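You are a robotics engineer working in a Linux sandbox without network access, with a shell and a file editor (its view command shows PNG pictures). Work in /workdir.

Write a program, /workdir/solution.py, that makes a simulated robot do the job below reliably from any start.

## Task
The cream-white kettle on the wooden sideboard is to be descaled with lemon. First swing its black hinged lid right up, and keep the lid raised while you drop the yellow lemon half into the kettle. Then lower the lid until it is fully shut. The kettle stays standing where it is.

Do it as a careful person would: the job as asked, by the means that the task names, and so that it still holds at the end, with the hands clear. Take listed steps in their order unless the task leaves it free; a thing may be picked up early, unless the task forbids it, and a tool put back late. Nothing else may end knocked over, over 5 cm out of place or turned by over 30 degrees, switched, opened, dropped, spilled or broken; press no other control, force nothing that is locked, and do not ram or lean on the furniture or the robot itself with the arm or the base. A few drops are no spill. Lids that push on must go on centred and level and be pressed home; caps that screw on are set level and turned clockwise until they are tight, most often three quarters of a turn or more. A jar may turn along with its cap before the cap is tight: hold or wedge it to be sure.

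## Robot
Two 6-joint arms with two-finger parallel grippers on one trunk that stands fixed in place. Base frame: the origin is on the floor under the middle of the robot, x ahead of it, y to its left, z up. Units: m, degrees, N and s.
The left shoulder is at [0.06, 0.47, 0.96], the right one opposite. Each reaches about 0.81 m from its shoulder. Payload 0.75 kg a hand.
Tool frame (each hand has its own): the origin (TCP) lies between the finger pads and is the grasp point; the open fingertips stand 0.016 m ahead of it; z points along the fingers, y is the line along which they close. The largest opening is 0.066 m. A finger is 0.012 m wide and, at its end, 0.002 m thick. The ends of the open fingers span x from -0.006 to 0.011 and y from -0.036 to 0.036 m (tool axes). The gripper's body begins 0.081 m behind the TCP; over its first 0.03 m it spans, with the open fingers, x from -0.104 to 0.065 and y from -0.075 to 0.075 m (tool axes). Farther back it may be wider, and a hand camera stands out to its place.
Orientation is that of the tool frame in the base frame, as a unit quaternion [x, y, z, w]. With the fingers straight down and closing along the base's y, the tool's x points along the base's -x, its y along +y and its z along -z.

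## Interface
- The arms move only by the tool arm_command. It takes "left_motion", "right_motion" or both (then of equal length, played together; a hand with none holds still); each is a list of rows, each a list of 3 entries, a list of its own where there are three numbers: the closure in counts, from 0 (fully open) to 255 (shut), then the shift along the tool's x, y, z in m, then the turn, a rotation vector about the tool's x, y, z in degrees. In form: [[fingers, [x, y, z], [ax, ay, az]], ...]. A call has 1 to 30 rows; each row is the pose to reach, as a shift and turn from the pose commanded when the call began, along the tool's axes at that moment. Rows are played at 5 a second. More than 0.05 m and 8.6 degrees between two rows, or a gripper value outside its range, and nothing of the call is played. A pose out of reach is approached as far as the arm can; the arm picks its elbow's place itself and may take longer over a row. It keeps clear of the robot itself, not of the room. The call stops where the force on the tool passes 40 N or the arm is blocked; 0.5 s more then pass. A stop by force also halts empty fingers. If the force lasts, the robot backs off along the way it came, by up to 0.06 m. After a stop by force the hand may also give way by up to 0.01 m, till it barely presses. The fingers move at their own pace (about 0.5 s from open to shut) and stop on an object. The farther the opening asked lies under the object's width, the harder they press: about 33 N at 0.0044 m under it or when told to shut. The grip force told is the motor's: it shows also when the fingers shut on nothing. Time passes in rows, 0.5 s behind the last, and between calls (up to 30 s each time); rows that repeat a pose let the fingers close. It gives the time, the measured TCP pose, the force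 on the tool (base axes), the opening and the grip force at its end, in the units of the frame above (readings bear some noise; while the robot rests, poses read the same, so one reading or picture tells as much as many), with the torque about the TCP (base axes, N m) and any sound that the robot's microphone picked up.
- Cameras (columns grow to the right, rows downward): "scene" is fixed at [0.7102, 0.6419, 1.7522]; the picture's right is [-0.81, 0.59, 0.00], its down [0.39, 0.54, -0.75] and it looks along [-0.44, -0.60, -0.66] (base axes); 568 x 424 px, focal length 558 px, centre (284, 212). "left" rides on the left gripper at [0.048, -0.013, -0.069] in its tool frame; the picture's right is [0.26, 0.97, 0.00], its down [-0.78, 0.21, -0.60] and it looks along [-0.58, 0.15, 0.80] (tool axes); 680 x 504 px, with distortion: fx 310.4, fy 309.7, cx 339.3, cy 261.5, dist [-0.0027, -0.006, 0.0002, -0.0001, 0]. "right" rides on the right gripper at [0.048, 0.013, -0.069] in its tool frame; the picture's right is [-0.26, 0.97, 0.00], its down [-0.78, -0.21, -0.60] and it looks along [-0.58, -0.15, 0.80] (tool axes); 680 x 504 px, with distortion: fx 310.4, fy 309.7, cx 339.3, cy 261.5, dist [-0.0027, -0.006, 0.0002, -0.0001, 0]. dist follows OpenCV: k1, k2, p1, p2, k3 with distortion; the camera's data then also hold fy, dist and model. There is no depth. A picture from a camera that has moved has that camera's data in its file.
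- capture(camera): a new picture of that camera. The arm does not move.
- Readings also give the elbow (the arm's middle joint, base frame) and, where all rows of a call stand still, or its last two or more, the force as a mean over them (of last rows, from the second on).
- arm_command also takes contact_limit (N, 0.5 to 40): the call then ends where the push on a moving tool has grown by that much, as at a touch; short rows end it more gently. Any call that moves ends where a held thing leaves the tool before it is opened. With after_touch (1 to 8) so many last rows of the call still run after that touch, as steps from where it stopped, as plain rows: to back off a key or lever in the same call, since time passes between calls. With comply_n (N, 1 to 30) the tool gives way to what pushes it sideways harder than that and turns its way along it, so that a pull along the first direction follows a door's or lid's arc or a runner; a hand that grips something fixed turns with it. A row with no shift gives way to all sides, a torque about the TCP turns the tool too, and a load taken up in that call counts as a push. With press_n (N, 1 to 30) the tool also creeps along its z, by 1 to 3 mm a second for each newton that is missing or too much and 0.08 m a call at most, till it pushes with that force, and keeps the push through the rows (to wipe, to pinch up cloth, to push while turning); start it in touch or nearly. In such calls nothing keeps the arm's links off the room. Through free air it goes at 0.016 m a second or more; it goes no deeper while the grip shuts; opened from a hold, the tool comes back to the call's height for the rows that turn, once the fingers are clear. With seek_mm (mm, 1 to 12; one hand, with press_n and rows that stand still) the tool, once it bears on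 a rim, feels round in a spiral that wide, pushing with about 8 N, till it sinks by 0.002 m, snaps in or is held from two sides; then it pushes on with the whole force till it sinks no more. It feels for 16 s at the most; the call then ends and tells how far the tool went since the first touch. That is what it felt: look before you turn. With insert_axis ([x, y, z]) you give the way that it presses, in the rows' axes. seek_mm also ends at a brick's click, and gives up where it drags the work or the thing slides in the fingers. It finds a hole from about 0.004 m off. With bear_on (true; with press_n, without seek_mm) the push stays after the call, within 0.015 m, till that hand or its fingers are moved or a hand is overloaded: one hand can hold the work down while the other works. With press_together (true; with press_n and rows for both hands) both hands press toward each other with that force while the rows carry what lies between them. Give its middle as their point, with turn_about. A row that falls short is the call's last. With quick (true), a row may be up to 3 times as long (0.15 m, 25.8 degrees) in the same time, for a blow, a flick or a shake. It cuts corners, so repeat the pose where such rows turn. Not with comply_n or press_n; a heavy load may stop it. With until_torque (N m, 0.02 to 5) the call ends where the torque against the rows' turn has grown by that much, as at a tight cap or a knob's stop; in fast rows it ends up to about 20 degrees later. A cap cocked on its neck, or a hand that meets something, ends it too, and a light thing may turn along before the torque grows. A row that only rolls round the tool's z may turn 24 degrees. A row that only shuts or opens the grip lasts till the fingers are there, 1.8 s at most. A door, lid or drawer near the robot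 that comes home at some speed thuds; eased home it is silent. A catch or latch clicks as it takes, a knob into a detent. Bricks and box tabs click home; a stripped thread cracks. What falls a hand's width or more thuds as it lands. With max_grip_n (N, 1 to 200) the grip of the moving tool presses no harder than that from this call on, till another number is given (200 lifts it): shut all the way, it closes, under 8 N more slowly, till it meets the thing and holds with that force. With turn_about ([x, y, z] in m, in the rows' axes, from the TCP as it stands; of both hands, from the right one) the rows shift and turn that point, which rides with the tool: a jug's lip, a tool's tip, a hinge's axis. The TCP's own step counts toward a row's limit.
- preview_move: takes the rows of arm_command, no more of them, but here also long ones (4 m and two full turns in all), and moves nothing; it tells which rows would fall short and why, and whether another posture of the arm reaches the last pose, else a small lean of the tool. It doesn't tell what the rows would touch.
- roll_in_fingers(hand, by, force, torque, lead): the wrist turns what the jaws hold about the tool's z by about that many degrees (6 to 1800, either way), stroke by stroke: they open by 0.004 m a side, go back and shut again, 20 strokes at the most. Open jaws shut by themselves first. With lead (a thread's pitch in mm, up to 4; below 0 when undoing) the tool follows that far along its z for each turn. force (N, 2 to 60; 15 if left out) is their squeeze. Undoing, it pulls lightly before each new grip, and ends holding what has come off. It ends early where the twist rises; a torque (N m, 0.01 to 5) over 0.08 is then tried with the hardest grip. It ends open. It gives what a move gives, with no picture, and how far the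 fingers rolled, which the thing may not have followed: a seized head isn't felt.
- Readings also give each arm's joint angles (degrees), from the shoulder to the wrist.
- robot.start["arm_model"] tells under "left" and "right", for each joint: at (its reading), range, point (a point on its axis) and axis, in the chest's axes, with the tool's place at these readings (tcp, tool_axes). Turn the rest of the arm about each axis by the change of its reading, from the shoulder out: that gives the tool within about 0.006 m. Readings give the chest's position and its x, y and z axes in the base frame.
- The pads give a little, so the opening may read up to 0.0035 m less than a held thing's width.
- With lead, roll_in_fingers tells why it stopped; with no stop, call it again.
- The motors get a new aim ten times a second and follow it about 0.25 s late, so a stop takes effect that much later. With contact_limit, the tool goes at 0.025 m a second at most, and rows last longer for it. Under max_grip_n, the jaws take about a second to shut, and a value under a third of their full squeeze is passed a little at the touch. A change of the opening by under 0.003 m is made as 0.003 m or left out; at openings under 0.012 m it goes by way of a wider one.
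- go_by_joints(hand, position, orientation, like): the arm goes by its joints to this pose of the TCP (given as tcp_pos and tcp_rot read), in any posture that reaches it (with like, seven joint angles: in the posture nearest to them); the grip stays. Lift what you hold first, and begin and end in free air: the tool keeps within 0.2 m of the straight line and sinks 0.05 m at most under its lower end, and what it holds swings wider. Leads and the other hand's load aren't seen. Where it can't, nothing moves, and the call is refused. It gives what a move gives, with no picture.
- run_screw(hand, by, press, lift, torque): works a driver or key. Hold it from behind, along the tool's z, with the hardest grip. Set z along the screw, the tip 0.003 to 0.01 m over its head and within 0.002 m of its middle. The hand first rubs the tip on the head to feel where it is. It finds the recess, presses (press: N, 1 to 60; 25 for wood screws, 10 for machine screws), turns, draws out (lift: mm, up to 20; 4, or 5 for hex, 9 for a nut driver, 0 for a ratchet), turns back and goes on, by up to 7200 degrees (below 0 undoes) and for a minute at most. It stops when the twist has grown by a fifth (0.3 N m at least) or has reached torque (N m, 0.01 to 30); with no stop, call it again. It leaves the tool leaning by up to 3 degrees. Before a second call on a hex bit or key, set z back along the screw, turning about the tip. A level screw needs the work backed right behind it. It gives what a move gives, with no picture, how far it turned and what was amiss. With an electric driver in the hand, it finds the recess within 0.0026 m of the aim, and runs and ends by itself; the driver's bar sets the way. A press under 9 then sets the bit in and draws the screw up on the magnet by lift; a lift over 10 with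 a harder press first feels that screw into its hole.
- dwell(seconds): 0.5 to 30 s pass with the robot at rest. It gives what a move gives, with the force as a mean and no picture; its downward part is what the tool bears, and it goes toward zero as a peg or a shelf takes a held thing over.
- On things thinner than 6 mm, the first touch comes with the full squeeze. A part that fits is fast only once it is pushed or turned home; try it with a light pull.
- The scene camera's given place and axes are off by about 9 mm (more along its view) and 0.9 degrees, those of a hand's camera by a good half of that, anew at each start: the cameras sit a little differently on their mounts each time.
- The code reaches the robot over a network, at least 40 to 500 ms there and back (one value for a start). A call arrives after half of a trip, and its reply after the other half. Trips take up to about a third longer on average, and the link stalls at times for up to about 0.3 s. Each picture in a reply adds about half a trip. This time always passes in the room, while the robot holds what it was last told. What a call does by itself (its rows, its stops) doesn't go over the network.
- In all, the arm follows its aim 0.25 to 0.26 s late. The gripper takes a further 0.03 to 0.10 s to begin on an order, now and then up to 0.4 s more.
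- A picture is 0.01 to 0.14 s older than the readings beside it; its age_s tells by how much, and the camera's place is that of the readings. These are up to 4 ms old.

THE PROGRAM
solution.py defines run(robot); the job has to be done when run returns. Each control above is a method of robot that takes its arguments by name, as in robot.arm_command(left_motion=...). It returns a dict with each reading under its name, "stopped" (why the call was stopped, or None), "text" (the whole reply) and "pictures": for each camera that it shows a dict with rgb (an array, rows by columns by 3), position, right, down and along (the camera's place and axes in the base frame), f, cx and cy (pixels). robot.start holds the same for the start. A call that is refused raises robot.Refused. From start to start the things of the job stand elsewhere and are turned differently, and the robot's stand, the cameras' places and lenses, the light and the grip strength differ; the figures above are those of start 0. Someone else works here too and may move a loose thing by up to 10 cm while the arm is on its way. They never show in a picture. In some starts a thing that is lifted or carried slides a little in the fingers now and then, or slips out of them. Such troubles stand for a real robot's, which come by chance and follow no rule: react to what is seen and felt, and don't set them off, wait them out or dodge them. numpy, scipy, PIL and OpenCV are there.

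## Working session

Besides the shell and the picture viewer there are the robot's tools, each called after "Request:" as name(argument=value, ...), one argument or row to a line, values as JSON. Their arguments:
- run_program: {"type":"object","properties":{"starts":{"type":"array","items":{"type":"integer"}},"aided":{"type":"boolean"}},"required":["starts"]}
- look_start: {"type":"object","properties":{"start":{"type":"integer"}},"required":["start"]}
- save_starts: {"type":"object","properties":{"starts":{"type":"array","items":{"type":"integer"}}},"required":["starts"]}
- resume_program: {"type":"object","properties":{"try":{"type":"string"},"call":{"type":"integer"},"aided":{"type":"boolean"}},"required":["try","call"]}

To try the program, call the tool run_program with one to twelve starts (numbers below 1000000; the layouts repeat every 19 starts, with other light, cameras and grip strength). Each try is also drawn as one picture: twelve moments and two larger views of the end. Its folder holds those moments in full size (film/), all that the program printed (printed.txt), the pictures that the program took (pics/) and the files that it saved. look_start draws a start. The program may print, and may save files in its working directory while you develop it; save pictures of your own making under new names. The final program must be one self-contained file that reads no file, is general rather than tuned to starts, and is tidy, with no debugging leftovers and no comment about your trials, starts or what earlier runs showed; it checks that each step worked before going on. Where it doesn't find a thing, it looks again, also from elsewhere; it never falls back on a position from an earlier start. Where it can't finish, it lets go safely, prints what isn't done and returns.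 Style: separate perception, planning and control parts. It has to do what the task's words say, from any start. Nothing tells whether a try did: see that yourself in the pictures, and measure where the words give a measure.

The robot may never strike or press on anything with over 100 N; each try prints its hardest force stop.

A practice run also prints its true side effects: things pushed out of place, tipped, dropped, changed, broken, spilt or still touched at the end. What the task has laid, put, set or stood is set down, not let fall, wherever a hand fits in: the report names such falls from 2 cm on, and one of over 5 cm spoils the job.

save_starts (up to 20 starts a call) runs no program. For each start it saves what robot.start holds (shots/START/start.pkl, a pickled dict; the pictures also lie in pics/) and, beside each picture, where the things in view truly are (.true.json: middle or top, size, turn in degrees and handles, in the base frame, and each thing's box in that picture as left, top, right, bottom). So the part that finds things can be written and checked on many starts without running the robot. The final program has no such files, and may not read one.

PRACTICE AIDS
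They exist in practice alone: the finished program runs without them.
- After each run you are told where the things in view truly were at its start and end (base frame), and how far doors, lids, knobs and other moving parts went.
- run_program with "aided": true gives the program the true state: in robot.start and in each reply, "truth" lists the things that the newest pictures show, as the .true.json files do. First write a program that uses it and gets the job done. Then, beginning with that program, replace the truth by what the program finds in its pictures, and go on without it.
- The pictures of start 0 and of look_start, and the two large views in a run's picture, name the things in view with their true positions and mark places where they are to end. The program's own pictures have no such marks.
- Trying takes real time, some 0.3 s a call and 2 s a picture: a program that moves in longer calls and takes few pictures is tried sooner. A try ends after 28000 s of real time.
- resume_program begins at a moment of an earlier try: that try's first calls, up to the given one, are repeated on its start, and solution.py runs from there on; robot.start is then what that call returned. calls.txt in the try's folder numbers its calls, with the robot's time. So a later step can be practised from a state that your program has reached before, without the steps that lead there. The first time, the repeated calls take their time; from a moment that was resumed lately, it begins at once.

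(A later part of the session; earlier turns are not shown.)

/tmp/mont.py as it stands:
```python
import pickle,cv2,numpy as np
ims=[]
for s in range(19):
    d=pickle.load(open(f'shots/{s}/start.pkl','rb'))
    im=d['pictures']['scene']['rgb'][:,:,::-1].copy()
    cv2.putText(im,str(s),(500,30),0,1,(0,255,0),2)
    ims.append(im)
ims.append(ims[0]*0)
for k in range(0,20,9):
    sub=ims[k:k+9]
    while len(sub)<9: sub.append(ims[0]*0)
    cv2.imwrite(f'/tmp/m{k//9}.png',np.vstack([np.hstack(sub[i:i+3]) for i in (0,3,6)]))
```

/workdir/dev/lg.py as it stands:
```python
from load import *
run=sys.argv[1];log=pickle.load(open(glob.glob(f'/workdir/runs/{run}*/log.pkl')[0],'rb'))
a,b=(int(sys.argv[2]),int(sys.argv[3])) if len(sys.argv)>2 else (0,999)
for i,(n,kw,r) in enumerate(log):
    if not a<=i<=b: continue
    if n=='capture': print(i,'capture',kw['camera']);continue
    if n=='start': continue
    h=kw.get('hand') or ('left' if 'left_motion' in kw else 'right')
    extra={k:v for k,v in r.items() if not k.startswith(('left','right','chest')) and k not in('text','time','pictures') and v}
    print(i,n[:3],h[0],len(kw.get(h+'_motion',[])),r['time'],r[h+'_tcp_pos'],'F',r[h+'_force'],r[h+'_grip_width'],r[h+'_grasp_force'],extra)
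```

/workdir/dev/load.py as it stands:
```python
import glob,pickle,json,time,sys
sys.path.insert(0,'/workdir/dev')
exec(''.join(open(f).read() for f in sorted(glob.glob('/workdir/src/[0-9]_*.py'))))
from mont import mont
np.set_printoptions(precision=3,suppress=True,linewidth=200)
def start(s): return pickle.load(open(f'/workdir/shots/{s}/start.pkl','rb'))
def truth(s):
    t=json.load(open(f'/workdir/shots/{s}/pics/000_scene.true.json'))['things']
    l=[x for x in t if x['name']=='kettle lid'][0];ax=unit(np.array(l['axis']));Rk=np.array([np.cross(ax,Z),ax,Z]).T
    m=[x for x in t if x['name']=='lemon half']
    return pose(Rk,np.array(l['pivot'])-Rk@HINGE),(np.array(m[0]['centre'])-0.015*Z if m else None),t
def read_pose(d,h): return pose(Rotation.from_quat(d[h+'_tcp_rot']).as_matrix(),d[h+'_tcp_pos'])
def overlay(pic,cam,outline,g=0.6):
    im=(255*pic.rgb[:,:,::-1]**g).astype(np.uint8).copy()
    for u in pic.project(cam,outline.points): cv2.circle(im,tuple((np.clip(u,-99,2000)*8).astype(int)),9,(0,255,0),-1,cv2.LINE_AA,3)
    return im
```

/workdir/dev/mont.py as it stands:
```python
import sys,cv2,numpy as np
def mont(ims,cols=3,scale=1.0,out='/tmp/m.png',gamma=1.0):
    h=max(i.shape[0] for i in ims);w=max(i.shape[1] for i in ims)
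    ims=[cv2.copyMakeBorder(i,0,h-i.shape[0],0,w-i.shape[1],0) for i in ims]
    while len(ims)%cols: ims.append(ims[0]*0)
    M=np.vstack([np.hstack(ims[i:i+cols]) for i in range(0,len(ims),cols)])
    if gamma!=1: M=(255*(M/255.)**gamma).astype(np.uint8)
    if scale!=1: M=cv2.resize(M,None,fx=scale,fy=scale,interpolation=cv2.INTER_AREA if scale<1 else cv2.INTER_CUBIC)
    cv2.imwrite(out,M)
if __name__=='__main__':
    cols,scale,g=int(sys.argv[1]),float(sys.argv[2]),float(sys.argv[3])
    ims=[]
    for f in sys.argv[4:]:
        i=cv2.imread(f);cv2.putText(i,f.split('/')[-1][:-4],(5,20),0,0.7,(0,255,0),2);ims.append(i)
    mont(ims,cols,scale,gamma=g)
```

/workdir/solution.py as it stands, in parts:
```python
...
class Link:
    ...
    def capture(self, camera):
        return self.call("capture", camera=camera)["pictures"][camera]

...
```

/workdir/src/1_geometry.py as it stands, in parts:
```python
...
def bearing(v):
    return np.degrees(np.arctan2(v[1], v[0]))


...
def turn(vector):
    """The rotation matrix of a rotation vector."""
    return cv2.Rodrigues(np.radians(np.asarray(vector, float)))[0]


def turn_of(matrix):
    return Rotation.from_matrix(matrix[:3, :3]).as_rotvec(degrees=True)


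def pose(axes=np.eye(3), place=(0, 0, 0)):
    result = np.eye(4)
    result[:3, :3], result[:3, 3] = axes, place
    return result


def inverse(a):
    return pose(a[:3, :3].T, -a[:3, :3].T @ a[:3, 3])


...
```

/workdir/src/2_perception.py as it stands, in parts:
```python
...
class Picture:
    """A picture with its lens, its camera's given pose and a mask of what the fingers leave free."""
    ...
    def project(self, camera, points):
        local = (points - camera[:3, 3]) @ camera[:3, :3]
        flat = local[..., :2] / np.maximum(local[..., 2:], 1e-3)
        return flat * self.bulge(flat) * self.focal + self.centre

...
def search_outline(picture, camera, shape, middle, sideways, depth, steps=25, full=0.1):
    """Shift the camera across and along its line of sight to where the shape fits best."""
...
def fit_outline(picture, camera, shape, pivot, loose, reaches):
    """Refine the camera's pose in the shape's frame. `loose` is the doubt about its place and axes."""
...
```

Request:
run_program(
  starts=[1,3,7,17],
)

```text
start 1: the program crashed; ended at 54 s after 27 calls; force stops 0; side effects: kettle lid is still touched; picture: runs/009_start1/film.png
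truly, at the start (base frame, m): kettle lid middle [0.433, -0.056, 1.099], turned to -0.0 degrees (shut 0.0, open 82.0); lemon half middle [0.365, 0.123, 0.915], turned -21.0 degrees; kettle middle [0.461, -0.057, 0.998], turned 0.0 degrees; tea cup middle [0.4, 0.443, 0.944], turned 0.0 degrees; capsule knob middle [0.51, -0.46, 1.02], turned to -0.0 degrees (shut 0.0, open 360.0); toy capsule middle [0.563, -0.451, 1.182], turned -1.0 degrees; toy capsule middle [0.562, -0.514, 1.182], turned 2.0 degrees; toy capsule middle [0.562, -0.39, 1.182], turned 0.0 degrees; tea cup middle [0.4, 0.323, 0.944], turned 5.0 degrees; toy capsule middle [0.562, -0.327, 1.182], turned 7.0 degrees; beer ticket key middle [0.436, -0.755, 1.17], slid to -0.0 (shut 0.0, open 0.004); tea cup middle [0.51, 0.373, 0.944], turned 0.0 degrees; toy capsule middle [0.621, -0.513, 1.182], turned 3.0 degrees; toy capsule middle [0.62, -0.39, 1.182], turned -4.0 degrees; brass token middle [0.38, -0.26, 0.905], turned -160.0 degrees; green tea bottle cap middle [0.64, 0.52, 1.111], turned -90.0 degrees
truly, at the end (base frame, m): kettle lid middle [0.48, -0.049, 1.158], turned to 78.9 degrees (shut 0.0, open 82.0); lemon half middle [0.365, 0.123, 0.915], turned -21.0 degrees; kettle middle [0.463, -0.052, 1.0], turned 1.0 degrees; kettle switch middle [0.49, -0.15, 0.926], turned to 0.0 degrees (shut 0.0, open 14.0); toy capsule middle [0.562, -0.327, 1.182], turned 7.0 degrees; toy capsule middle [0.622, -0.326, 1.182], turned -1.0 degrees; teapot lid middle [0.62, 0.17, 1.029], turned -90.0 degrees; kettle base middle [0.64, -0.079, 0.911], turned -90.0 degrees; brass token middle [0.38, -0.18, 0.905], turned -92.0 degrees; token tray middle [0.38, -0.22, 0.906], turned 0.0 degrees;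 teapot middle [0.62, 0.174, 0.959], turned -90.0 degrees; tea cup middle [0.4, 0.323, 0.944], turned 5.0 degrees; capsule knob middle [0.51, -0.46, 1.02], turned to -0.0 degrees (shut 0.0, open 360.0); tea cup middle [0.51, 0.373, 0.944], turned 0.0 degrees
truly, parts that move: kettle lid turns from 0 (shut) to 82 (open) degrees: -0 at the start, -0 to 78.9 on the way, 78.9 at the end; capsule knob turns from 0 (shut) to 360 (open) degrees: -0 at the start, -0 to -0 on the way, -0 at the end; beer ticket key slides from 0 (shut) to 4 (open) mm: -0 at the start, -0 to -0 on the way, -0 at the end; kettle switch turns from 0 (shut) to 14 (open) degrees: -0 at the start, -0 to -0 on the way, 0 at the end
kettle [0.421, -0.054] 0.063 0.851
lemon places [0.353, 0.123, 0.9]
mount right [8.852, 1.799, -6.891]
sight right 0.929 117 [-11.463, 10.467, -13.364] 4.588
grip 122.0 11.0 False [0.1, 0.8, 0.4, 0.2, 0.25, 0.1] -2.0
mount right [8.782, 1.565, -7.095]
sight right 0.863 82 [-4.473, 4.99, -0.832] 1.647
mount right [8.932, 1.521, -6.927]
sight right 0.77 67 [-0.099, 0.989, -0.184] 1.358
at knob [-0.233, 0.974, -0.876] 0.587
knob 0.023 [-0.489, 0.856, 0.016] 0.417
lid 20.5 17.2 0.022 [0.1, 0.7, 1.1] [0.8, 0.8, 3.8] [-8.6, -3.9, -2.6] []
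lid 41.0 39.0 0.022 [0.2, 1.5, 1.9] [0.3, 0.4, 2.5] [-22.1, -10.1, -3.3] []
lid 61.5 57.9 0.022 [1.2, 2.6, 5.6] [0.1, 0.9, 2.7] [-2.0, 0.6, 2.1] []
lid 82.0 76.5 0.022 [1.6, 3.8, 7.8] [0.4, 1.7, 3.9] [12.5, 8.4, -0.1] []
lid 86.0 80.8 0.022 [1.6, 3.7, 7.9] [0.4, 2.0, 4.0] [27.7, 12.9, 4.1] []
mount left [9.35, 0.567, -5.648]
sight left 0.541 93 [-1.446, 3.295, 7.169] 3.22
lid seen 1.0 0.372 [0.15, 1.0, 0.4, 0.2, 0.15, 0.1]
Traceback (most recent call last):
  File "solution.py", line 1265, in run
    _run(log)
    ~~~~^^^^^
  File "solution.py", line 1242, in run
    Job(robot).work()
    ~~~~~~~~~~~~~~~^^
  File "solution.py", line 1235, in work
    self.inspect_open_kettle()
    ~~~~~~~~~~~~~~~~~~~~~~~~^^
  File "solution.py", line 1181, in inspect_open_kettle
    raise Setback("the lid is not right up")
<run_path>.Setback: the lid is not right up

start 3: the program crashed; ended at 36 s after 21 calls; force stops 0; side effects: none; picture: runs/009_start3/film.png
truly, at the start (base frame, m): kettle lid middle [0.425, 0.059, 1.099], turned to -0.0 degrees (shut 0.0, open 82.0); lemon half middle [0.373, 0.294, 0.915], turned -118.0 degrees; kettle middle [0.417, 0.031, 0.998], turned -104.0 degrees; tea cup middle [0.4, 0.497, 0.944], turned 5.0 degrees; capsule knob middle [0.51, -0.46, 1.02], turned to -0.0 degrees (shut 0.0, open 360.0); toy capsule middle [0.563, -0.451, 1.182], turned -1.0 degrees; toy capsule middle [0.562, -0.514, 1.182], turned 2.0 degrees; toy capsule middle [0.562, -0.39, 1.182], turned 0.0 degrees; tea cup middle [0.4, 0.617, 0.944], turned 0.0 degrees; toy capsule middle [0.562, -0.327, 1.182], turned 7.0 degrees; tea cup middle [0.51, 0.547, 0.944], turned 0.0 degrees; beer ticket key middle [0.436, -0.755, 1.17], slid to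 -0.0 (shut 0.0, open 0.004); brass token middle [0.38, -0.26, 0.905], turned -160.0 degrees; green tea bottle cap middle [0.64, 0.52, 1.111], turned -90.0 degrees; toy capsule middle [0.622, -0.326, 1.182], turned -1.0 degrees; brass token middle [0.38, -0.22, 0.905], turned 73.0 degrees
truly, at the end (base frame, m): kettle lid middle [0.425, 0.058, 1.099], turned to -0.0 degrees (shut 0.0, open 82.0); lemon half middle [0.373, 0.294, 0.915], turned -118.0 degrees; kettle middle [0.418, 0.031, 0.998], turned -104.0 degrees; kettle switch middle [0.318, 0.031, 0.922], turned to 0.0 degrees (shut 0.0, open 14.0); tea cup middle [0.4, 0.497, 0.944], turned 5.0 degrees; tea cup middle [0.4, 0.617, 0.944], turned 0.0 degrees; tea cup middle [0.51, 0.547, 0.944], turned 0.0 degrees; kettle base middle [0.64, 0.095, 0.911], turned -90.0 degrees; green tea bottle cap middle [0.64, 0.52, 1.111], turned -90.0 degrees; teapot lid middle [0.62, 0.344, 1.029], turned -90.0 degrees; green tea bottle middle [0.64, 0.52, 1.009], turned -90.0 degrees; teapot middle [0.62, 0.348, 0.959], turned -90.0 degrees; candle drawer middle [0.443, 0.435, 0.757], slid to 0.0 (shut 0.0, open 0.32); guest stick drawer middle [0.439, 0.025, 0.708], slid to 0.0 (shut 0.0, open 0.32)
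truly, parts that move: kettle lid turns from 0 (shut) to 82 (open) degrees: -0 at the start, -0 to -0 on the way, -0 at the end; capsule knob turns from 0 (shut) to 360 (open) degrees: -0 at the start, -0 to -0 on the way, -0 at the end; beer ticket key slides from 0 (shut) to 4 (open) mm: -0 at the start, -0 to -0 on the way, -0 at the end; kettle switch turns from 0 (shut) to 14 (open) degrees: -0 at the start, -0 to -0 on the way, 0 at the end; candle drawer slides from 0 (shut) to 320 (open) mm: 0 at the start, 0 to 0 on the way, 0 at the end; guest stick drawer slides from 0 (shut) to 320 (open) mm: 0 at the start, 0 to 0 on the way, 0 at the end
kettle [0.433, 0.056] -103.97 0.798
lemon places [0.377, 0.289, 0.9]
mount right [-7.509, 0.825, 3.652]
sight right 0.782 111 [-3.033, -3.741, 3.843] 3.494
grip 114.0 15.0 False [0.05, 0.95, 0.4, 0.0, 0.25, 0.5] 1.25
mount right [-7.543, 0.804, 3.611]
sight right 0.756 93 [1.113, -2.483, -1.404] 0.696
mount right [-7.536, 0.793, 3.593]
sight right 0.6 45 [0.697, 1.442, -0.651] 0.876
at knob [-0.752, -0.114, 2.964] 0.476
knob 0.022 [-0.619, 0.067, 2.961] 0.67
Traceback (most recent call last):
  File "solution.py", line 1265, in run
    _run(log)
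    ~~~~^^^^^
  File "solution.py", line 1242, in run
    Job(robot).work()
    ~~~~~~~~~~~~~~~^^
  File "solution.py", line 1234, in work
    self.raise_lid()
    ~~~~~~~~~~~~~~^^
  File "solution.py", line 1121, in raise_lid
    self.swing_lid(LID_OPEN)
    ~~~~~~~~~~~~~~^^^^^^^^^^
  File "solution.py", line 1117, in swing_lid
    self.follow_arc(angle)
    ~~~~~~~~~~~~~~~^^^^^^^
  File "solution.py", line 1107, in follow_arc
    arm.follow([arm.model.joints(tool, arm.flipped) for tool in tools], GENTLE, free=False)
    ~~~~~~~~~~^^^^^^^^^^^^^^^^^^^^^^^^^^^^^^^^^^^^^^^^^^^^^^^^^^^^^^^^^^^^^^^^^^^^^^^^^^^^^
  File "solution.py", line 902, in follow
    self.send(commands + [command])
    ~~~~~~~~~^^^^^^^^^^^^^^^^^^^^^^
  File "solution.py", line 888, in send
    raise Setback(f"the {self.side} arm was stopped: {reply['stopped']}")
<run_path>.Setback: the right arm was stopped: stopped in row 9 (right hand): the held thing left the tool; the commanded pose is now the measured one

start 7: the program crashed; ended at 64 s after 28 calls; force stops 0; side effects: kettle lid is still touched; picture: runs/009_start7/film.png
truly, at the start (base frame, m): kettle lid middle [0.433, 0.064, 1.099], turned to -0.0 degrees (shut 0.0, open 82.0); lemon half middle [0.427, 0.239, 0.915], turned 103.0 degrees; kettle middle [0.461, 0.063, 0.998], turned 0.0 degrees; tea cup middle [0.4, 0.443, 0.944], turned 5.0 degrees; capsule knob middle [0.51, -0.46, 1.02], turned to -0.0 degrees (shut 0.0, open 360.0); tea cup middle [0.4, 0.563, 0.944], turned 0.0 degrees; toy capsule middle [0.563, -0.451, 1.182], turned -1.0 degrees; toy capsule middle [0.562, -0.514, 1.182], turned 2.0 degrees; toy capsule middle [0.562, -0.39, 1.182], turned 0.0 degrees; toy capsule middle [0.562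, -0.327, 1.182], turned 7.0 degrees; tea cup middle [0.51, 0.493, 0.944], turned 0.0 degrees; beer ticket key middle [0.436, -0.755, 1.17], slid to -0.0 (shut 0.0, open 0.004); toy capsule middle [0.62, -0.45, 1.182], turned -3.0 degrees; toy capsule middle [0.621, -0.513, 1.182], turned 3.0 degrees; toy capsule middle [0.62, -0.39, 1.182], turned -4.0 degrees; edamame ticket key middle [0.436, -0.755, 1.27], slid to -0.0 (shut 0.0, open 0.004)
truly, at the end (base frame, m): kettle lid middle [0.48, 0.064, 1.156], turned to 78.7 degrees (shut 0.0, open 82.0); lemon half middle [0.427, 0.239, 0.915], turned 103.0 degrees; kettle middle [0.462, 0.063, 0.998], turned 0.0 degrees; kettle base middle [0.64, 0.041, 0.911], turned -90.0 degrees; teapot lid middle [0.62, 0.29, 1.029], turned -90.0 degrees; teapot middle [0.62, 0.294, 0.959], turned -90.0 degrees; brass token middle [0.38, -0.18, 0.905], turned -92.0 degrees; tea cup middle [0.4, 0.443, 0.944], turned 5.0 degrees; toy capsule middle [0.562, -0.327, 1.182], turned 7.0 degrees; toy capsule middle [0.622, -0.326, 1.182], turned -1.0 degrees; brass token middle [0.38, -0.22, 0.905], turned 73.0 degrees; token tray middle [0.38, -0.22, 0.906], turned 0.0 degrees; toy capsule middle [0.679, -0.326, 1.182], turned -5.0 degrees; brass token middle [0.38, -0.26, 0.905], turned -160.0 degrees; tea cup middle [0.51, 0.493, 0.944], turned 0.0 degrees; toy capsule middle [0.562, -0.39, 1.182], turned 0.0 degrees
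truly, parts that move: kettle lid turns from 0 (shut) to 82 (open) degrees: -0 at the start, -0 to 78.7 on the way, 78.7 at the end; capsule knob turns from 0 (shut) to 360 (open) degrees: -0 at the start, -0 to -0 on the way, -0 at the end; beer ticket key slides from 0 (shut) to 4 (open) mm: -0 at the start, -0 to -0 on the way, -0 at the end; edamame ticket key slides from 0 (shut) to 4 (open) mm: -0 at the start, -0 to -0 on the way, -0 at the end; candle drawer slides from 0 (shut) to 320 (open) mm: 0 at the start, 0 to 0 on the way, 0 at the end; kettle switch turns from 0 (shut) to 14 (open) degrees: -0 at the start, -0 to -0 on the way, -0 at the end
kettle [0.416, 0.074] 0.065 0.773
lemon places [0.403, 0.25, 0.9]
mount right [-4.348, 1.571, 5.016]
sight right 0.778 140 [-12.417, 19.008, -10.293] 3.923
grip 106.0 6.0 True [0.05, 1.15, 0.4, 0.1, 0.05, 0.0] -1.25
mount right [-4.454, 1.616, 4.941]
sight right 0.79 64 [-2.232, 3.243, -0.844] 1.762
mount right [-4.4, 1.74, 5.032]
sight right 0.721 44 [-0.332, 0.434, 0.607] 0.316
at knob [-0.304, -0.068, 0.611] 0.174
knob 0.023 [-0.027, 0.115, -0.109] 0.145
lid 20.5 18.1 0.023 [0.2, -0.0, 0.9] [0.4, 0.2, 2.3] [-24.7, -17.4, -5.5] []
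lid 41.0 39.3 0.023 [0.1, 0.0, 0.5] [0.3, -0.0, 1.8] [-23.6, -17.7, -6.2] []
lid 61.5 59.7 0.023 [-0.2, 0.5, -0.0] [0.4, -0.0, 1.5] [-28.1, -18.0, -4.9] []
lid 82.0 80.5 0.023 [-0.2, 0.7, 0.0] [0.2, -0.1, 0.9] [-5.7, -3.4, 1.0] []
mount left [5.451, 3.547, 2.315]
sight left 0.612 98 [-18.686, 2.587, -6.871] 4.35
lid seen 1.0 0.461 [0.3, 0.7, 0.5, 0.0, 0.05, 0.55]
Traceback (most recent call last):
  File "solution.py", line 1265, in run
    _run(log)
    ~~~~^^^^^
  File "solution.py", line 1242, in run
    Job(robot).work()
    ~~~~~~~~~~~~~~~^^
  File "solution.py", line 1235, in work
    self.inspect_open_kettle()
    ~~~~~~~~~~~~~~~~~~~~~~~~^^
  File "solution.py", line 1181, in inspect_open_kettle
    raise Setback("the lid is not right up")
<run_path>.Setback: the lid is not right up

start 17: the program crashed; ended at 53 s after 29 calls; force stops 0; side effects: kettle lid is still touched; picture: runs/009_start17/film.png
truly, at the start (base frame, m): kettle lid middle [0.486, 0.031, 1.099], turned to -0.0 degrees (shut 0.0, open 82.0); lemon half middle [0.443, 0.239, 0.915], turned 54.0 degrees; kettle middle [0.477, 0.004, 0.998], turned -109.0 degrees; tea cup middle [0.45, 0.434, 0.944], turned 5.0 degrees; tea cup middle [0.45, 0.554, 0.944], turned 0.0 degrees; capsule knob middle [0.56, -0.51, 1.02], turned to -0.0 degrees (shut 0.0, open 360.0); toy capsule middle [0.612, -0.44, 1.182], turned 0.0 degrees; toy capsule middle [0.613, -0.501, 1.182], turned -1.0 degrees; brass token middle [0.43, -0.31, 0.905], turned -160.0 degrees; toy capsule middle [0.612, -0.377, 1.182], turned 7.0 degrees; toy capsule middle [0.612, -0.564, 1.182], turned 2.0 degrees; tea cup middle [0.56, 0.484, 0.944], turned 0.0 degrees; brass token middle [0.43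, -0.27, 0.905], turned 73.0 degrees; token tray middle [0.43, -0.27, 0.906], turned 0.0 degrees; brass token middle [0.43, -0.23, 0.905], turned -92.0 degrees; toy capsule middle [0.67, -0.44, 1.182], turned -4.0 degrees
truly, at the end (base frame, m): kettle lid middle [0.471, -0.016, 1.155], turned to 75.6 degrees (shut 0.0, open 82.0); lemon half middle [0.443, 0.239, 0.915], turned 54.0 degrees; kettle middle [0.477, -0.001, 0.998], turned -114.0 degrees; kettle switch middle [0.379, 0.017, 0.922], turned to 0.0 degrees (shut 0.0, open 14.0); teapot lid middle [0.67, 0.28, 1.029], turned -90.0 degrees; teapot middle [0.67, 0.284, 0.959], turned -90.0 degrees; token tray middle [0.43, -0.27, 0.906], turned 0.0 degrees; kettle base middle [0.69, 0.032, 0.911], turned -90.0 degrees; toy capsule middle [0.612, -0.377, 1.182], turned 7.0 degrees; green tea bottle cap middle [0.69, 0.47, 1.111], turned -90.0 degrees; toy capsule middle [0.672, -0.376, 1.182], turned -1.0 degrees; toy capsule middle [0.612, -0.44, 1.182], turned 0.0 degrees; toy capsule middle [0.729, -0.376, 1.182], turned -5.0 degrees; green tea bottle middle [0.69, 0.47, 1.009], turned -90.0 degrees
truly, parts that move: kettle lid turns from 0 (shut) to 82 (open) degrees: -0 at the start, -0 to 75.6 on the way, 75.6 at the end; capsule knob turns from 0 (shut) to 360 (open) degrees: -0 at the start, -0 to -0 on the way, -0 at the end; kettle switch turns from 0 (shut) to 14 (open) degrees: -0 at the start, -0 to -0 on the way, 0 at the end; guest stick drawer slides from 0 (shut) to 320 (open) mm: 0 at the start, 0 to 0 on the way, 0 at the end
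kettle [0.477, 0.029] -108.981 0.925
lemon places [0.43, 0.237, 0.9]
mount right [3.889, -1.841, -0.102]
sight right 0.724 105 [-7.172, -11.952, -2.962] 4.635
grip 118.0 15.0 False [0.15, 1.1, 0.2, 0.0, 0.15, 0.4] 2.25
mount right [3.82, -1.769, -0.071]
sight right 0.768 96 [0.662, -1.695, -0.246] 0.92
mount right [3.825, -1.819, -0.172]
sight right 0.782 68 [0.249, 0.818, 0.024] 0.568
at knob [-0.236, -0.828, -1.363] 0.533
knob 0.023 [-1.258, -0.357, -0.227] 0.296
lid 20.5 12.5 0.022 [-2.1, 2.5, -2.4] [1.6, 2.7, 8.4] [13.3, 32.2, -1.0] []
lid 41.0 36.1 0.022 [-2.2, 1.7, -3.7] [1.2, 0.9, 5.6] [12.8, 27.5, -1.9] []
lid 61.5 60.2 0.022 [-0.9, 0.9, -1.5] [0.1, -0.2, 2.7] [8.8, 17.1, -5.6] []
lid 82.0 81.5 0.022 [0.3, -0.4, 0.4] [0.1, -0.3, 0.9] [-2.7, -3.6, 2.5] []
mount left [0.972, 0.915, 5.207]
sight left 0.684 93 [-9.946, 7.806, 7.865] 2.434
lid seen 0.0 0.42 [0.1, 1.05, 0.5, 0.3, 0.35, 0.3]
Traceback (most recent call last):
  File "solution.py", line 1265, in run
    _run(log)
    ~~~~^^^^^
  File "solution.py", line 1242, in run
    Job(robot).work()
    ~~~~~~~~~~~~~~~^^
  File "solution.py", line 1235, in work
    self.inspect_open_kettle()
    ~~~~~~~~~~~~~~~~~~~~~~~~^^
  File "solution.py", line 1181, in inspect_open_kettle
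    raise Setback("the lid is not right up")
<run_path>.Setback: the lid is not right up
```

```bash
cd /workdir/runs; ls 009_start1/film; python3 ../dev/mont.py 3 1.0 0.7 $(ls 009_start1/film/* | sed -n '6p;8p;12p') $(ls 009_start17/film/* | sed -n '6p;8p;12p'); cp /tmp/m.png /tmp/m1.png; python3 ../dev/mont.py 4 0.62 1 009_start1/fit0{0,2,3}.jpg 009_start7/fit03.jpg 009_start3/fit0{0,1,2}.jpg 009_start7/fit02.jpg 009_start17/fit0{0,1,2,3}.jpg
```

```text
00_0s.png
01_0s.png
02_4s.png
03_11s.png
04_17s.png
05_24s.png
06_24s.png
07_32s.png
08_37s.png
09_46s.png
10_51s.png
11_54s.png
```

View /tmp/m1.png

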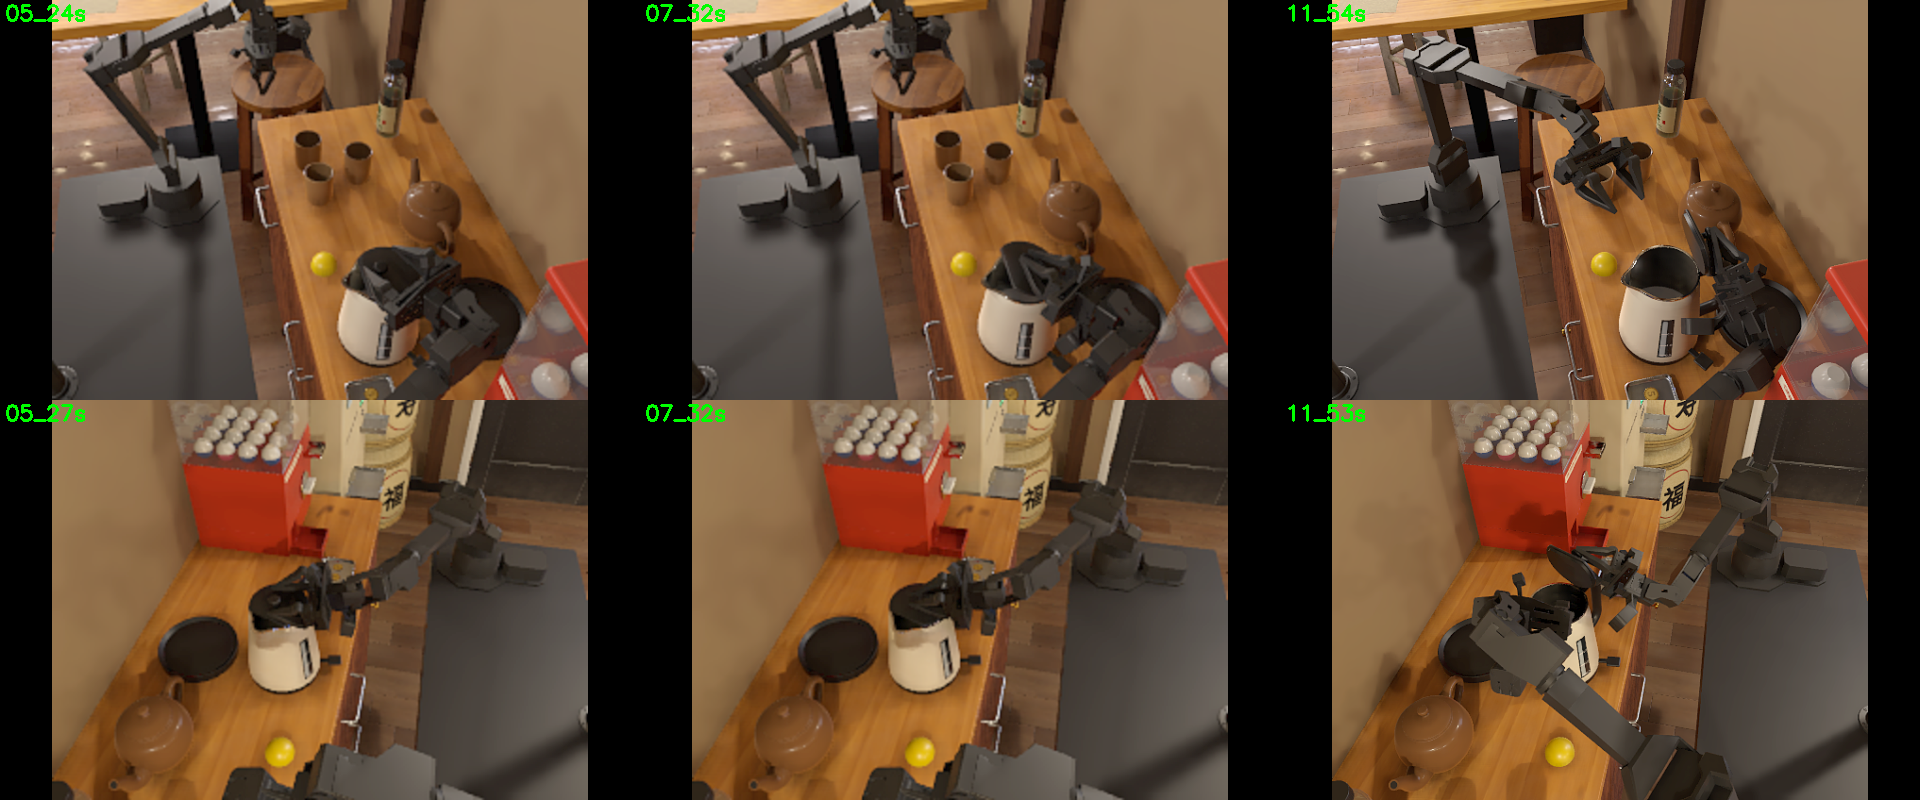

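View /tmp/m.png

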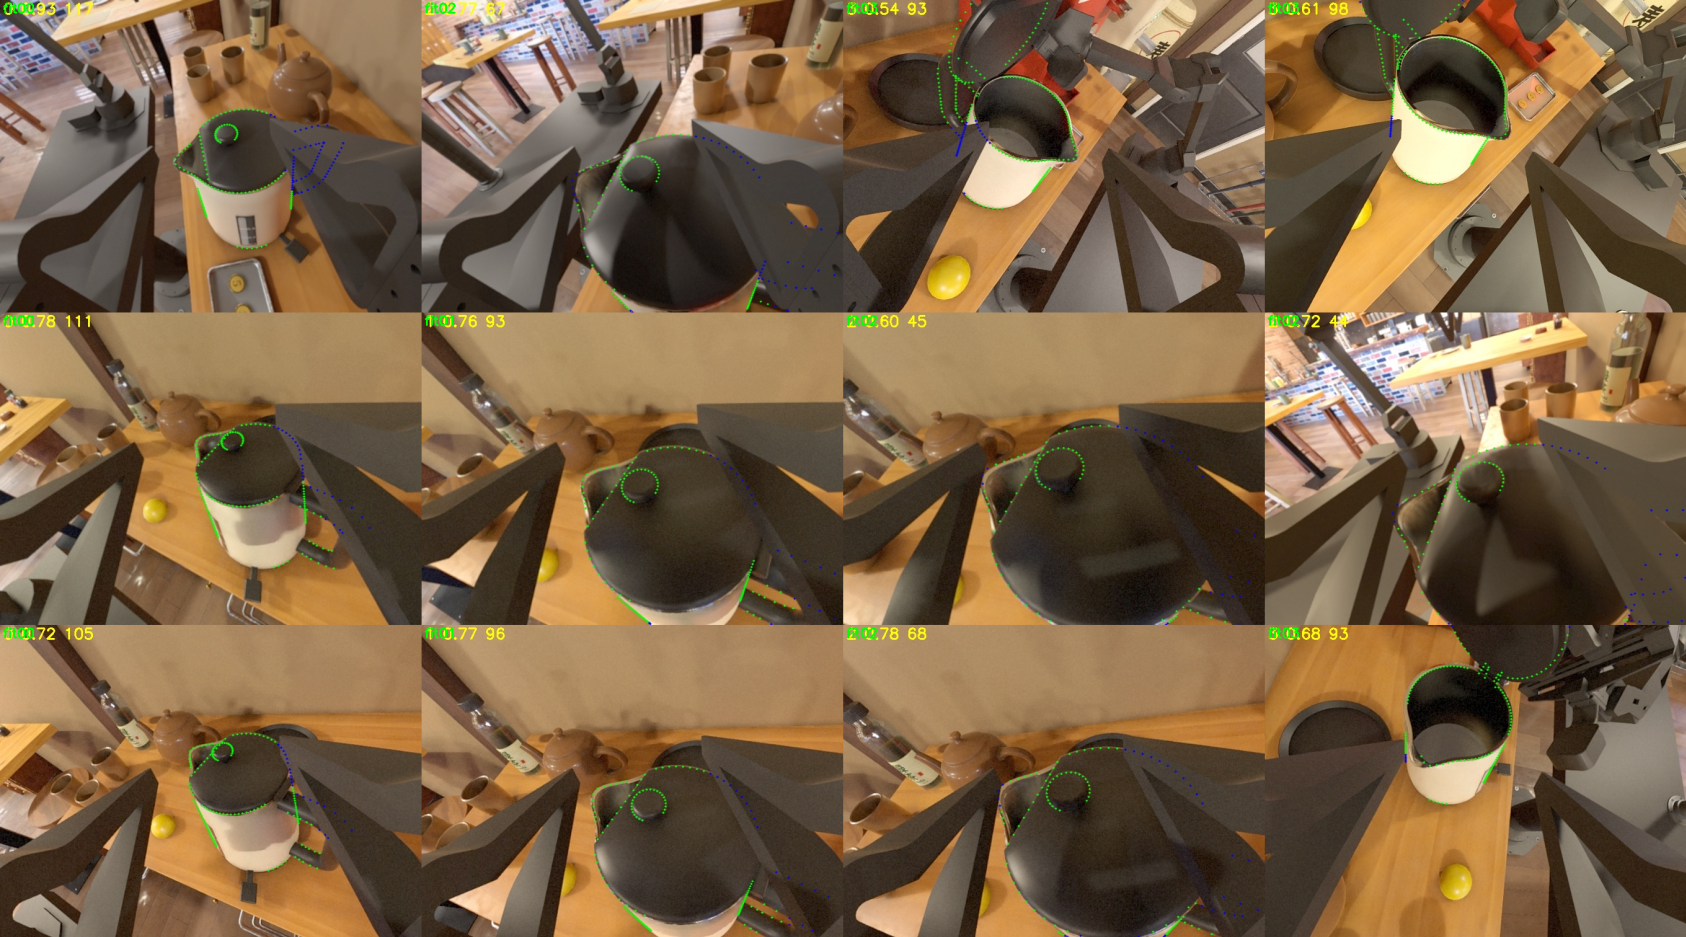

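```bash
cd /workdir; cat > dev/mkreplay.py <<'EOF'
import sys,pickle,glob
run,a,b=sys.argv[1],int(sys.argv[2]),int(sys.argv[3])
log=pickle.load(open(f'/workdir/runs/{run}/log.pkl','rb'))
calls=[kw['right_motion'] for n,kw,r in log[a:b+1] if n=='arm_command' and 'right_motion' in kw]
s=open('/workdir/src/1_geometry.py').read()+f'''
CALLS={calls!r}
def run(robot):
    k=0
    for rows in CALLS:
        prev=np.eye(4)
        for j,(g,p,r) in enumerate(rows[:-1]):
            T=pose(turn(r),p);d=inverse(prev)@T;prev=T;k+=1
            r=robot.arm_command(right_motion=[[g,d[:3,3].tolist(),turn_of(d).tolist()]])
            if k>12 and k%3: continue
            t=robot.capture(camera='scene')['truth'];t=t['things'] if isinstance(t,dict) else t
            t={{x['name']:x for x in t}};l=t.get('kettle lid',{{}})
            if k==1: print(l)
            print(k,r['right_tcp_pos'],r['right_force'][2],r['right_grip_width'],r.get('heard'),[v for n,v in l.items() if n in('pivot','axis','at','angle','turned_to','now')],t.get('kettle',{{}}).get('centre'))
'''
open('/workdir/solution.py','w').write(s)
EOF
python3 dev/lg.py 009_start17 12 22; python3 -c "
import json;t=json.load(open('shots/17/pics/000_scene.true.json'))['things'];print([x for x in t if x['name'] in('kettle lid','kettle')])"
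python3 - <<'EOF'
import cv2,numpy as np,glob
a=cv2.imread(sorted(glob.glob('/workdir/runs/009_start1/pics/*left.png'))[-1])[0:300,150:600];b=cv2.imread('/workdir/runs/009_start1/film/11_54s.png');print(b.shape)
b=b[180:480,190:640]
cv2.imwrite('/tmp/m.png',cv2.resize((255*(np.hstack([a,cv2.resize(b,(450,300))])/255)**.5).astype('uint8'),None,fx=2,fy=2,interpolation=cv2.INTER_CUBIC))
EOF
```

```text
12 arm r 3 23.2 [0.4788, 0.0518, 1.1411] F [-10.6, -25.0, -6.5] 0.0659 0.0 {}
13 capture right
14 arm r 4 25.7 [0.4794, 0.0503, 1.1308] F [-3.5, -12.5, -0.8] 0.0659 0.0 {}
15 arm r 2 26.7 [0.4795, 0.0503, 1.1239] F [-6.3, -15.2, -2.7] 0.0659 0.0 {}
16 arm r 2 27.7 [0.4792, 0.0512, 1.1245] F [11.8, 27.3, 4.3] 0.0659 0.1 {}
17 arm r 2 28.7 [0.4786, 0.0513, 1.1264] F [5.4, 12.6, -2.7] 0.0659 0.2 {}
18 arm r 2 29.7 [0.4786, 0.0497, 1.126] F [6.9, 14.5, -3.5] 0.0659 0.1 {}
19 arm r 4 31.7 [0.478, 0.0503, 1.1268] F [8.0, 17.5, 0.0] 0.0227 32.4 {}
20 arm r 10 34.3 [0.4725, 0.0436, 1.1405] F [13.3, 32.2, -1.0] 0.0221 32.8 {}
21 arm r 10 36.9 [0.464, 0.0271, 1.1609] F [12.8, 27.5, -1.9] 0.0222 32.7 {}
22 arm r 10 39.6 [0.4553, 0.0027, 1.1747] F [8.8, 17.1, -5.6] 0.0222 33.0 {}
[{'name': 'kettle lid', 'centre': [0.486, 0.031, 1.099], 'handles': [[0.491, 0.046, 1.122]], 'moves': 'turns', 'axis': [0.95, -0.32, 0.0], 'pivot': [0.467, -0.024, 1.099], 'now': -0.0, 'shut_open': [0.0, 82.0], 'box': [208, 193, 272, 240]}, {'name': 'kettle', 'centre': [0.477, 0.004, 0.998], 'size': [0.219, 0.156, 0.196], 'yaw': -109.0, 'tilt': 0, 'foot_top_z': [0.9, 1.096], 'handles': [[0.447, -0.084, 1.013]], 'box': [208, 185, 284, 313]}]
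(400, 640, 3)
```

View /tmp/m.png

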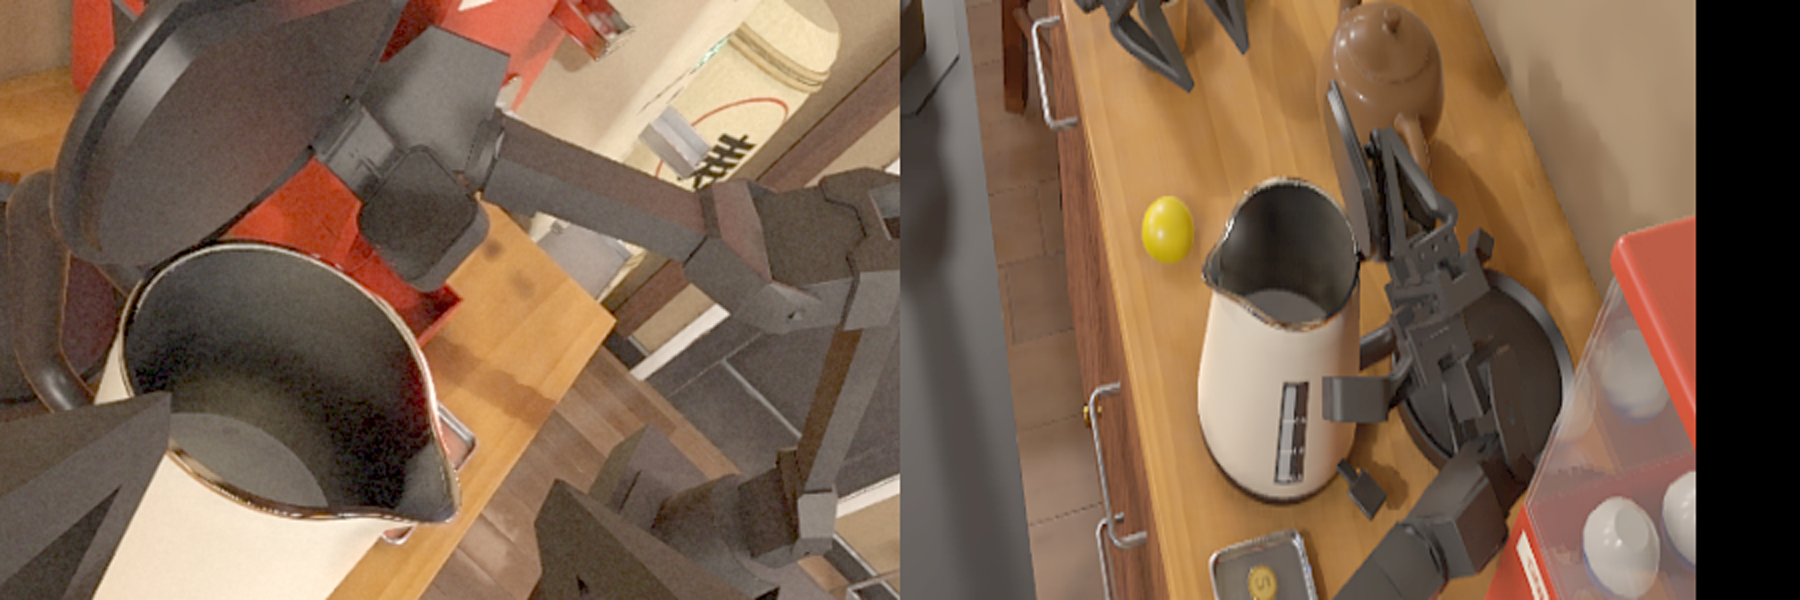

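```bash
cd /workdir; python3 dev/mkreplay.py 009_start17 20 23; cd dev; cat > t5.py <<'EOF'
from load import *
ims=[]
for s in(5,9,17):
    d=start(s);K,L,t=truth(s);p=Picture(d['pictures']['scene']);f=fit_outline(p,search_outline(p,inverse(K)@p.pose,shut_outline,.1*Z,.04,.03),shut_outline,.1*Z,(.02,.7),(5,3,3,2));cam=K@f.camera
    kn=np.array([x for x in t if x['name']=='capsule knob'][0]['centre']);print(s,kn,f.support)
    im=(255*p.rgb[:,:,::-1]**.6).astype('uint8').copy()
    for dy in(.17,):
      for dx in (0.01,):
        c=kn+[dx,dy,0]
        for a,b in(([0,0,.9],[0,0,1.45]),([0,0,.9],[.25,0,.9]),([0,0,.9],[0,-.34,.9])):
            u=p.project(cam,np.linspace([c[0]+a[0],c[1]+a[1],a[2]],[c[0]+b[0],c[1]+b[1],b[2]],20))
            for v in u: cv2.circle(im,tuple((v*8).astype(int)),7,(0,255,0),-1,cv2.LINE_AA,3)
    u=p.project(cam,np.array([c[0],c[1],1.05])).astype(int);x0=np.clip(u[0]-120,0,568-240);y0=np.clip(u[1]-150,0,424-300);ims.append(im[y0:y0+300,x0:x0+240])
mont(ims,3,2.5)
for s in range(19):
    K,L,t=truth(s);k=[x['centre'] for x in t if x['name']=='capsule knob'];print(s,round(bearing(K[:,0])),K[:2,3].round(3),k,end=';')
EOF
python3 t5.py
```

```text
5 [ 0.51 -0.51  1.02] 0.875
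9 [ 0.51 -0.46  1.02] 0.774869109947644
17 [ 0.56 -0.51  1.02] 0.9198113207547169
0 0 [ 0.48  -0.012] [[0.56, -0.46, 1.02]];1 0 [ 0.43  -0.057] [[0.51, -0.46, 1.02]];2 -87 [ 0.48  -0.069] [[0.56, -0.61, 1.02]];3 -104 [0.425 0.063] [[0.51, -0.46, 1.02]];4 0 [ 0.43  -0.037] [[0.51, -0.46, 1.02]];5 -93 [0.436 0.01 ] [[0.51, -0.51, 1.02]];6 -92 [0.457 0.008] [[0.51, -0.46, 1.02]];7 0 [0.43  0.063] [[0.51, -0.46, 1.02]];8 0 [0.358 0.02 ] [[0.51, -0.46, 1.02]];9 0 [0.43  0.061] [[0.51, -0.46, 1.02]];10 0 [0.43  0.065] [[0.51, -0.46, 1.02]];11 -81 [ 0.498 -0.   ] [[0.61, -0.66, 1.02]];12 -96 [0.377 0.089] [[0.51, -0.41, 1.02]];13 -93 [0.442 0.026] [[0.51, -0.46, 1.02]];14 0 [0.358 0.07 ] [[0.51, -0.41, 1.02]];15 0 [0.384 0.02 ] [[0.51, -0.46, 1.02]];16 -1 [ 0.44  -0.003] [[0.56, -0.46, 1.02]];17 -109 [0.487 0.035] [[0.56, -0.51, 1.02]];18 -89 [0.419 0.002] [[0.51, -0.66, 1.02]];
```

Request:
resume_program(
  try="009_start17",
  call=19,
  aided=true,
)

```text
start 17: the program ran to its end; ended at 64 s after 56 calls; force stops 0; side effects: kettle lid is still touched; picture: runs/010_start17/film.png
truly, at the start (base frame, m): kettle lid middle [0.486, 0.031, 1.099], turned to -0.0 degrees (shut 0.0, open 82.0); lemon half middle [0.443, 0.239, 0.915], turned 54.0 degrees; kettle middle [0.477, 0.004, 0.998], turned -109.0 degrees; tea cup middle [0.45, 0.434, 0.944], turned 5.0 degrees; tea cup middle [0.45, 0.554, 0.944], turned 0.0 degrees; capsule knob middle [0.56, -0.51, 1.02], turned to -0.0 degrees (shut 0.0, open 360.0); toy capsule middle [0.612, -0.44, 1.182], turned 0.0 degrees; toy capsule middle [0.613, -0.501, 1.182], turned -1.0 degrees; brass token middle [0.43, -0.31, 0.905], turned -160.0 degrees; toy capsule middle [0.612, -0.377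, 1.182], turned 7.0 degrees; toy capsule middle [0.612, -0.564, 1.182], turned 2.0 degrees; tea cup middle [0.56, 0.484, 0.944], turned 0.0 degrees; brass token middle [0.43, -0.27, 0.905], turned 73.0 degrees; token tray middle [0.43, -0.27, 0.906], turned 0.0 degrees; brass token middle [0.43, -0.23, 0.905], turned -92.0 degrees; toy capsule middle [0.67, -0.44, 1.182], turned -4.0 degrees
truly, at the end (base frame, m): kettle lid middle [0.472, -0.015, 1.155], turned to 75.3 degrees (shut 0.0, open 82.0); lemon half middle [0.443, 0.239, 0.915], turned 54.0 degrees; kettle middle [0.478, -0.001, 0.998], turned -114.0 degrees; kettle switch middle [0.38, 0.017, 0.922], turned to 0.0 degrees (shut 0.0, open 14.0); tea cup middle [0.45, 0.434, 0.944], turned 5.0 degrees; tea cup middle [0.45, 0.554, 0.944], turned 0.0 degrees; tea cup middle [0.56, 0.484, 0.944], turned 0.0 degrees; token tray middle [0.43, -0.27, 0.906], turned 0.0 degrees; kettle base middle [0.69, 0.032, 0.911], turned -90.0 degrees; toy capsule middle [0.612, -0.377, 1.182], turned 7.0 degrees; green tea bottle cap middle [0.69, 0.47, 1.111], turned -90.0 degrees; toy capsule middle [0.672, -0.376, 1.182], turned -1.0 degrees; teapot lid middle [0.67, 0.28, 1.029], turned -90.0 degrees; green tea bottle middle [0.69, 0.47, 1.009], turned -90.0 degrees; toy capsule middle [0.612, -0.44, 1.182], turned 0.0 degrees; toy capsule middle [0.729, -0.376, 1.182], turned -5.0 degrees
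truly, parts that move: kettle lid turns from 0 (shut) to 82 (open) degrees: -0 at the start, -0 to 75.3 on the way, 75.3 at the end; capsule knob turns from 0 (shut) to 360 (open) degrees: -0 at the start, -0 to -0 on the way, -0 at the end; kettle switch turns from 0 (shut) to 14 (open) degrees: -0 at the start, -0 to -0 on the way, 0 at the end; guest stick drawer slides from 0 (shut) to 320 (open) mm: 0 at the start, 0 to 0 on the way, 0 at the end
], 'handles': [[0.491, 0.046, 1.122]], 'moves': 'turns', 'axis': [0.95, -0.32, 0.0], 'pivot': [0.467, -0.024, 1.099], 'now': 0.1, 'shut_open': [0.0, 82.0]}
1 [0.4778, 0.051, 1.1266] 4.1 0.0227 None [[0.95, -0.32, 0.0], [0.467, -0.024, 1.099], 0.1] [0.477, 0.004, 0.998]
2 [0.4774, 0.0511, 1.1267] 2.1 0.0227 None [[0.95, -0.32, 0.0], [0.467, -0.024, 1.099], 0.1] [0.477, 0.004, 0.998]
3 [0.4772, 0.0512, 1.127] 1.4 0.0227 None [[0.95, -0.32, 0.0], [0.467, -0.024, 1.099], 0.1] [0.477, 0.004, 0.998]
4 [0.4767, 0.0507, 1.1275] 0.4 0.0226 None [[0.95, -0.32, 0.0], [0.467, -0.025, 1.099], 0.1] [0.476, 0.004, 0.998]
5 [0.4761, 0.0495, 1.1279] 0.0 0.0224 None [[0.95, -0.32, 0.0], [0.466, -0.026, 1.099], 0.1] [0.476, 0.004, 0.998]
6 [0.4755, 0.0486, 1.1286] 0.6 0.0222 None [[0.95, -0.32, 0.0], [0.466, -0.027, 1.099], 0.1] [0.476, 0.003, 0.998]
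7 [0.4743, 0.0469, 1.1345] -1.2 0.0222 None [[0.95, -0.32, 0.01], [0.465, -0.026, 1.099], 4.8] [0.476, 0.003, 0.998]
8 [0.4735, 0.0452, 1.1375] -2.3 0.0222 None [[0.95, -0.33, 0.01], [0.465, -0.026, 1.099], 7.1] [0.476, 0.003, 0.999]
9 [0.4727, 0.044, 1.1401] -1.6 0.0222 None [[0.95, -0.33, 0.01], [0.465, -0.027, 1.099], 9.5] [0.476, 0.003, 0.999]
10 [0.4712, 0.0421, 1.1432] -2.8 0.0222 None [[0.95, -0.32, 0.01], [0.464, -0.027, 1.099], 11.8] [0.475, 0.003, 0.999]
11 [0.4707, 0.0407, 1.1457] -3.0 0.0222 None [[0.95, -0.32, 0.01], [0.464, -0.027, 1.099], 14.5] [0.475, 0.003, 0.999]
12 [0.4695, 0.0385, 1.1487] -4.2 0.0222 None [[0.95, -0.33, 0.01], [0.464, -0.027, 1.099], 17.0] [0.475, 0.003, 0.999]
15 [0.4672, 0.0333, 1.1557] -1.8 0.0222 None [[0.94, -0.33, 0.01], [0.464, -0.027, 1.099], 24.3] [0.475, 0.002, 0.999]
18 [0.4643, 0.0269, 1.1616] -1.7 0.0222 None [[0.94, -0.33, 0.01], [0.464, -0.028, 1.099], 30.7] [0.475, 0.002, 0.999]
21 [0.4614, 0.0192, 1.1671] -1.3 0.0222 None [[0.94, -0.35, 0.01], [0.464, -0.028, 1.099], 38.5] [0.476, 0.001, 0.999]
24 [0.4589, 0.0106, 1.1717] -2.2 0.0222 None [[0.93, -0.36, 0.01], [0.464, -0.028, 1.099], 46.4] [0.476, 0.001, 0.999]
27 [0.4561, 0.0022, 1.1749] -3.2 0.0222 None [[0.93, -0.37, 0.01], [0.464, -0.028, 1.099], 54.1] [0.476, 0.0, 0.998]
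30 [0.4534, -0.0069, 1.1771] 5.0 0.0222 None [[0.92, -0.4, 0.0], [0.465, -0.029, 1.099], 61.8] [0.477, -0.001, 0.998]
33 [0.4505, -0.0153, 1.1775] 6.0 0.0222 None [[0.91, -0.41, 0.0], [0.465, -0.029, 1.099], 69.3] [0.478, -0.001, 0.998]
36 [0.4472, -0.0221, 1.1769] 4.0 0.0222 None [[0.91, -0.41, 0.0], [0.465, -0.029, 1.099], 75.3] [0.478, -0.001, 0.998]
```

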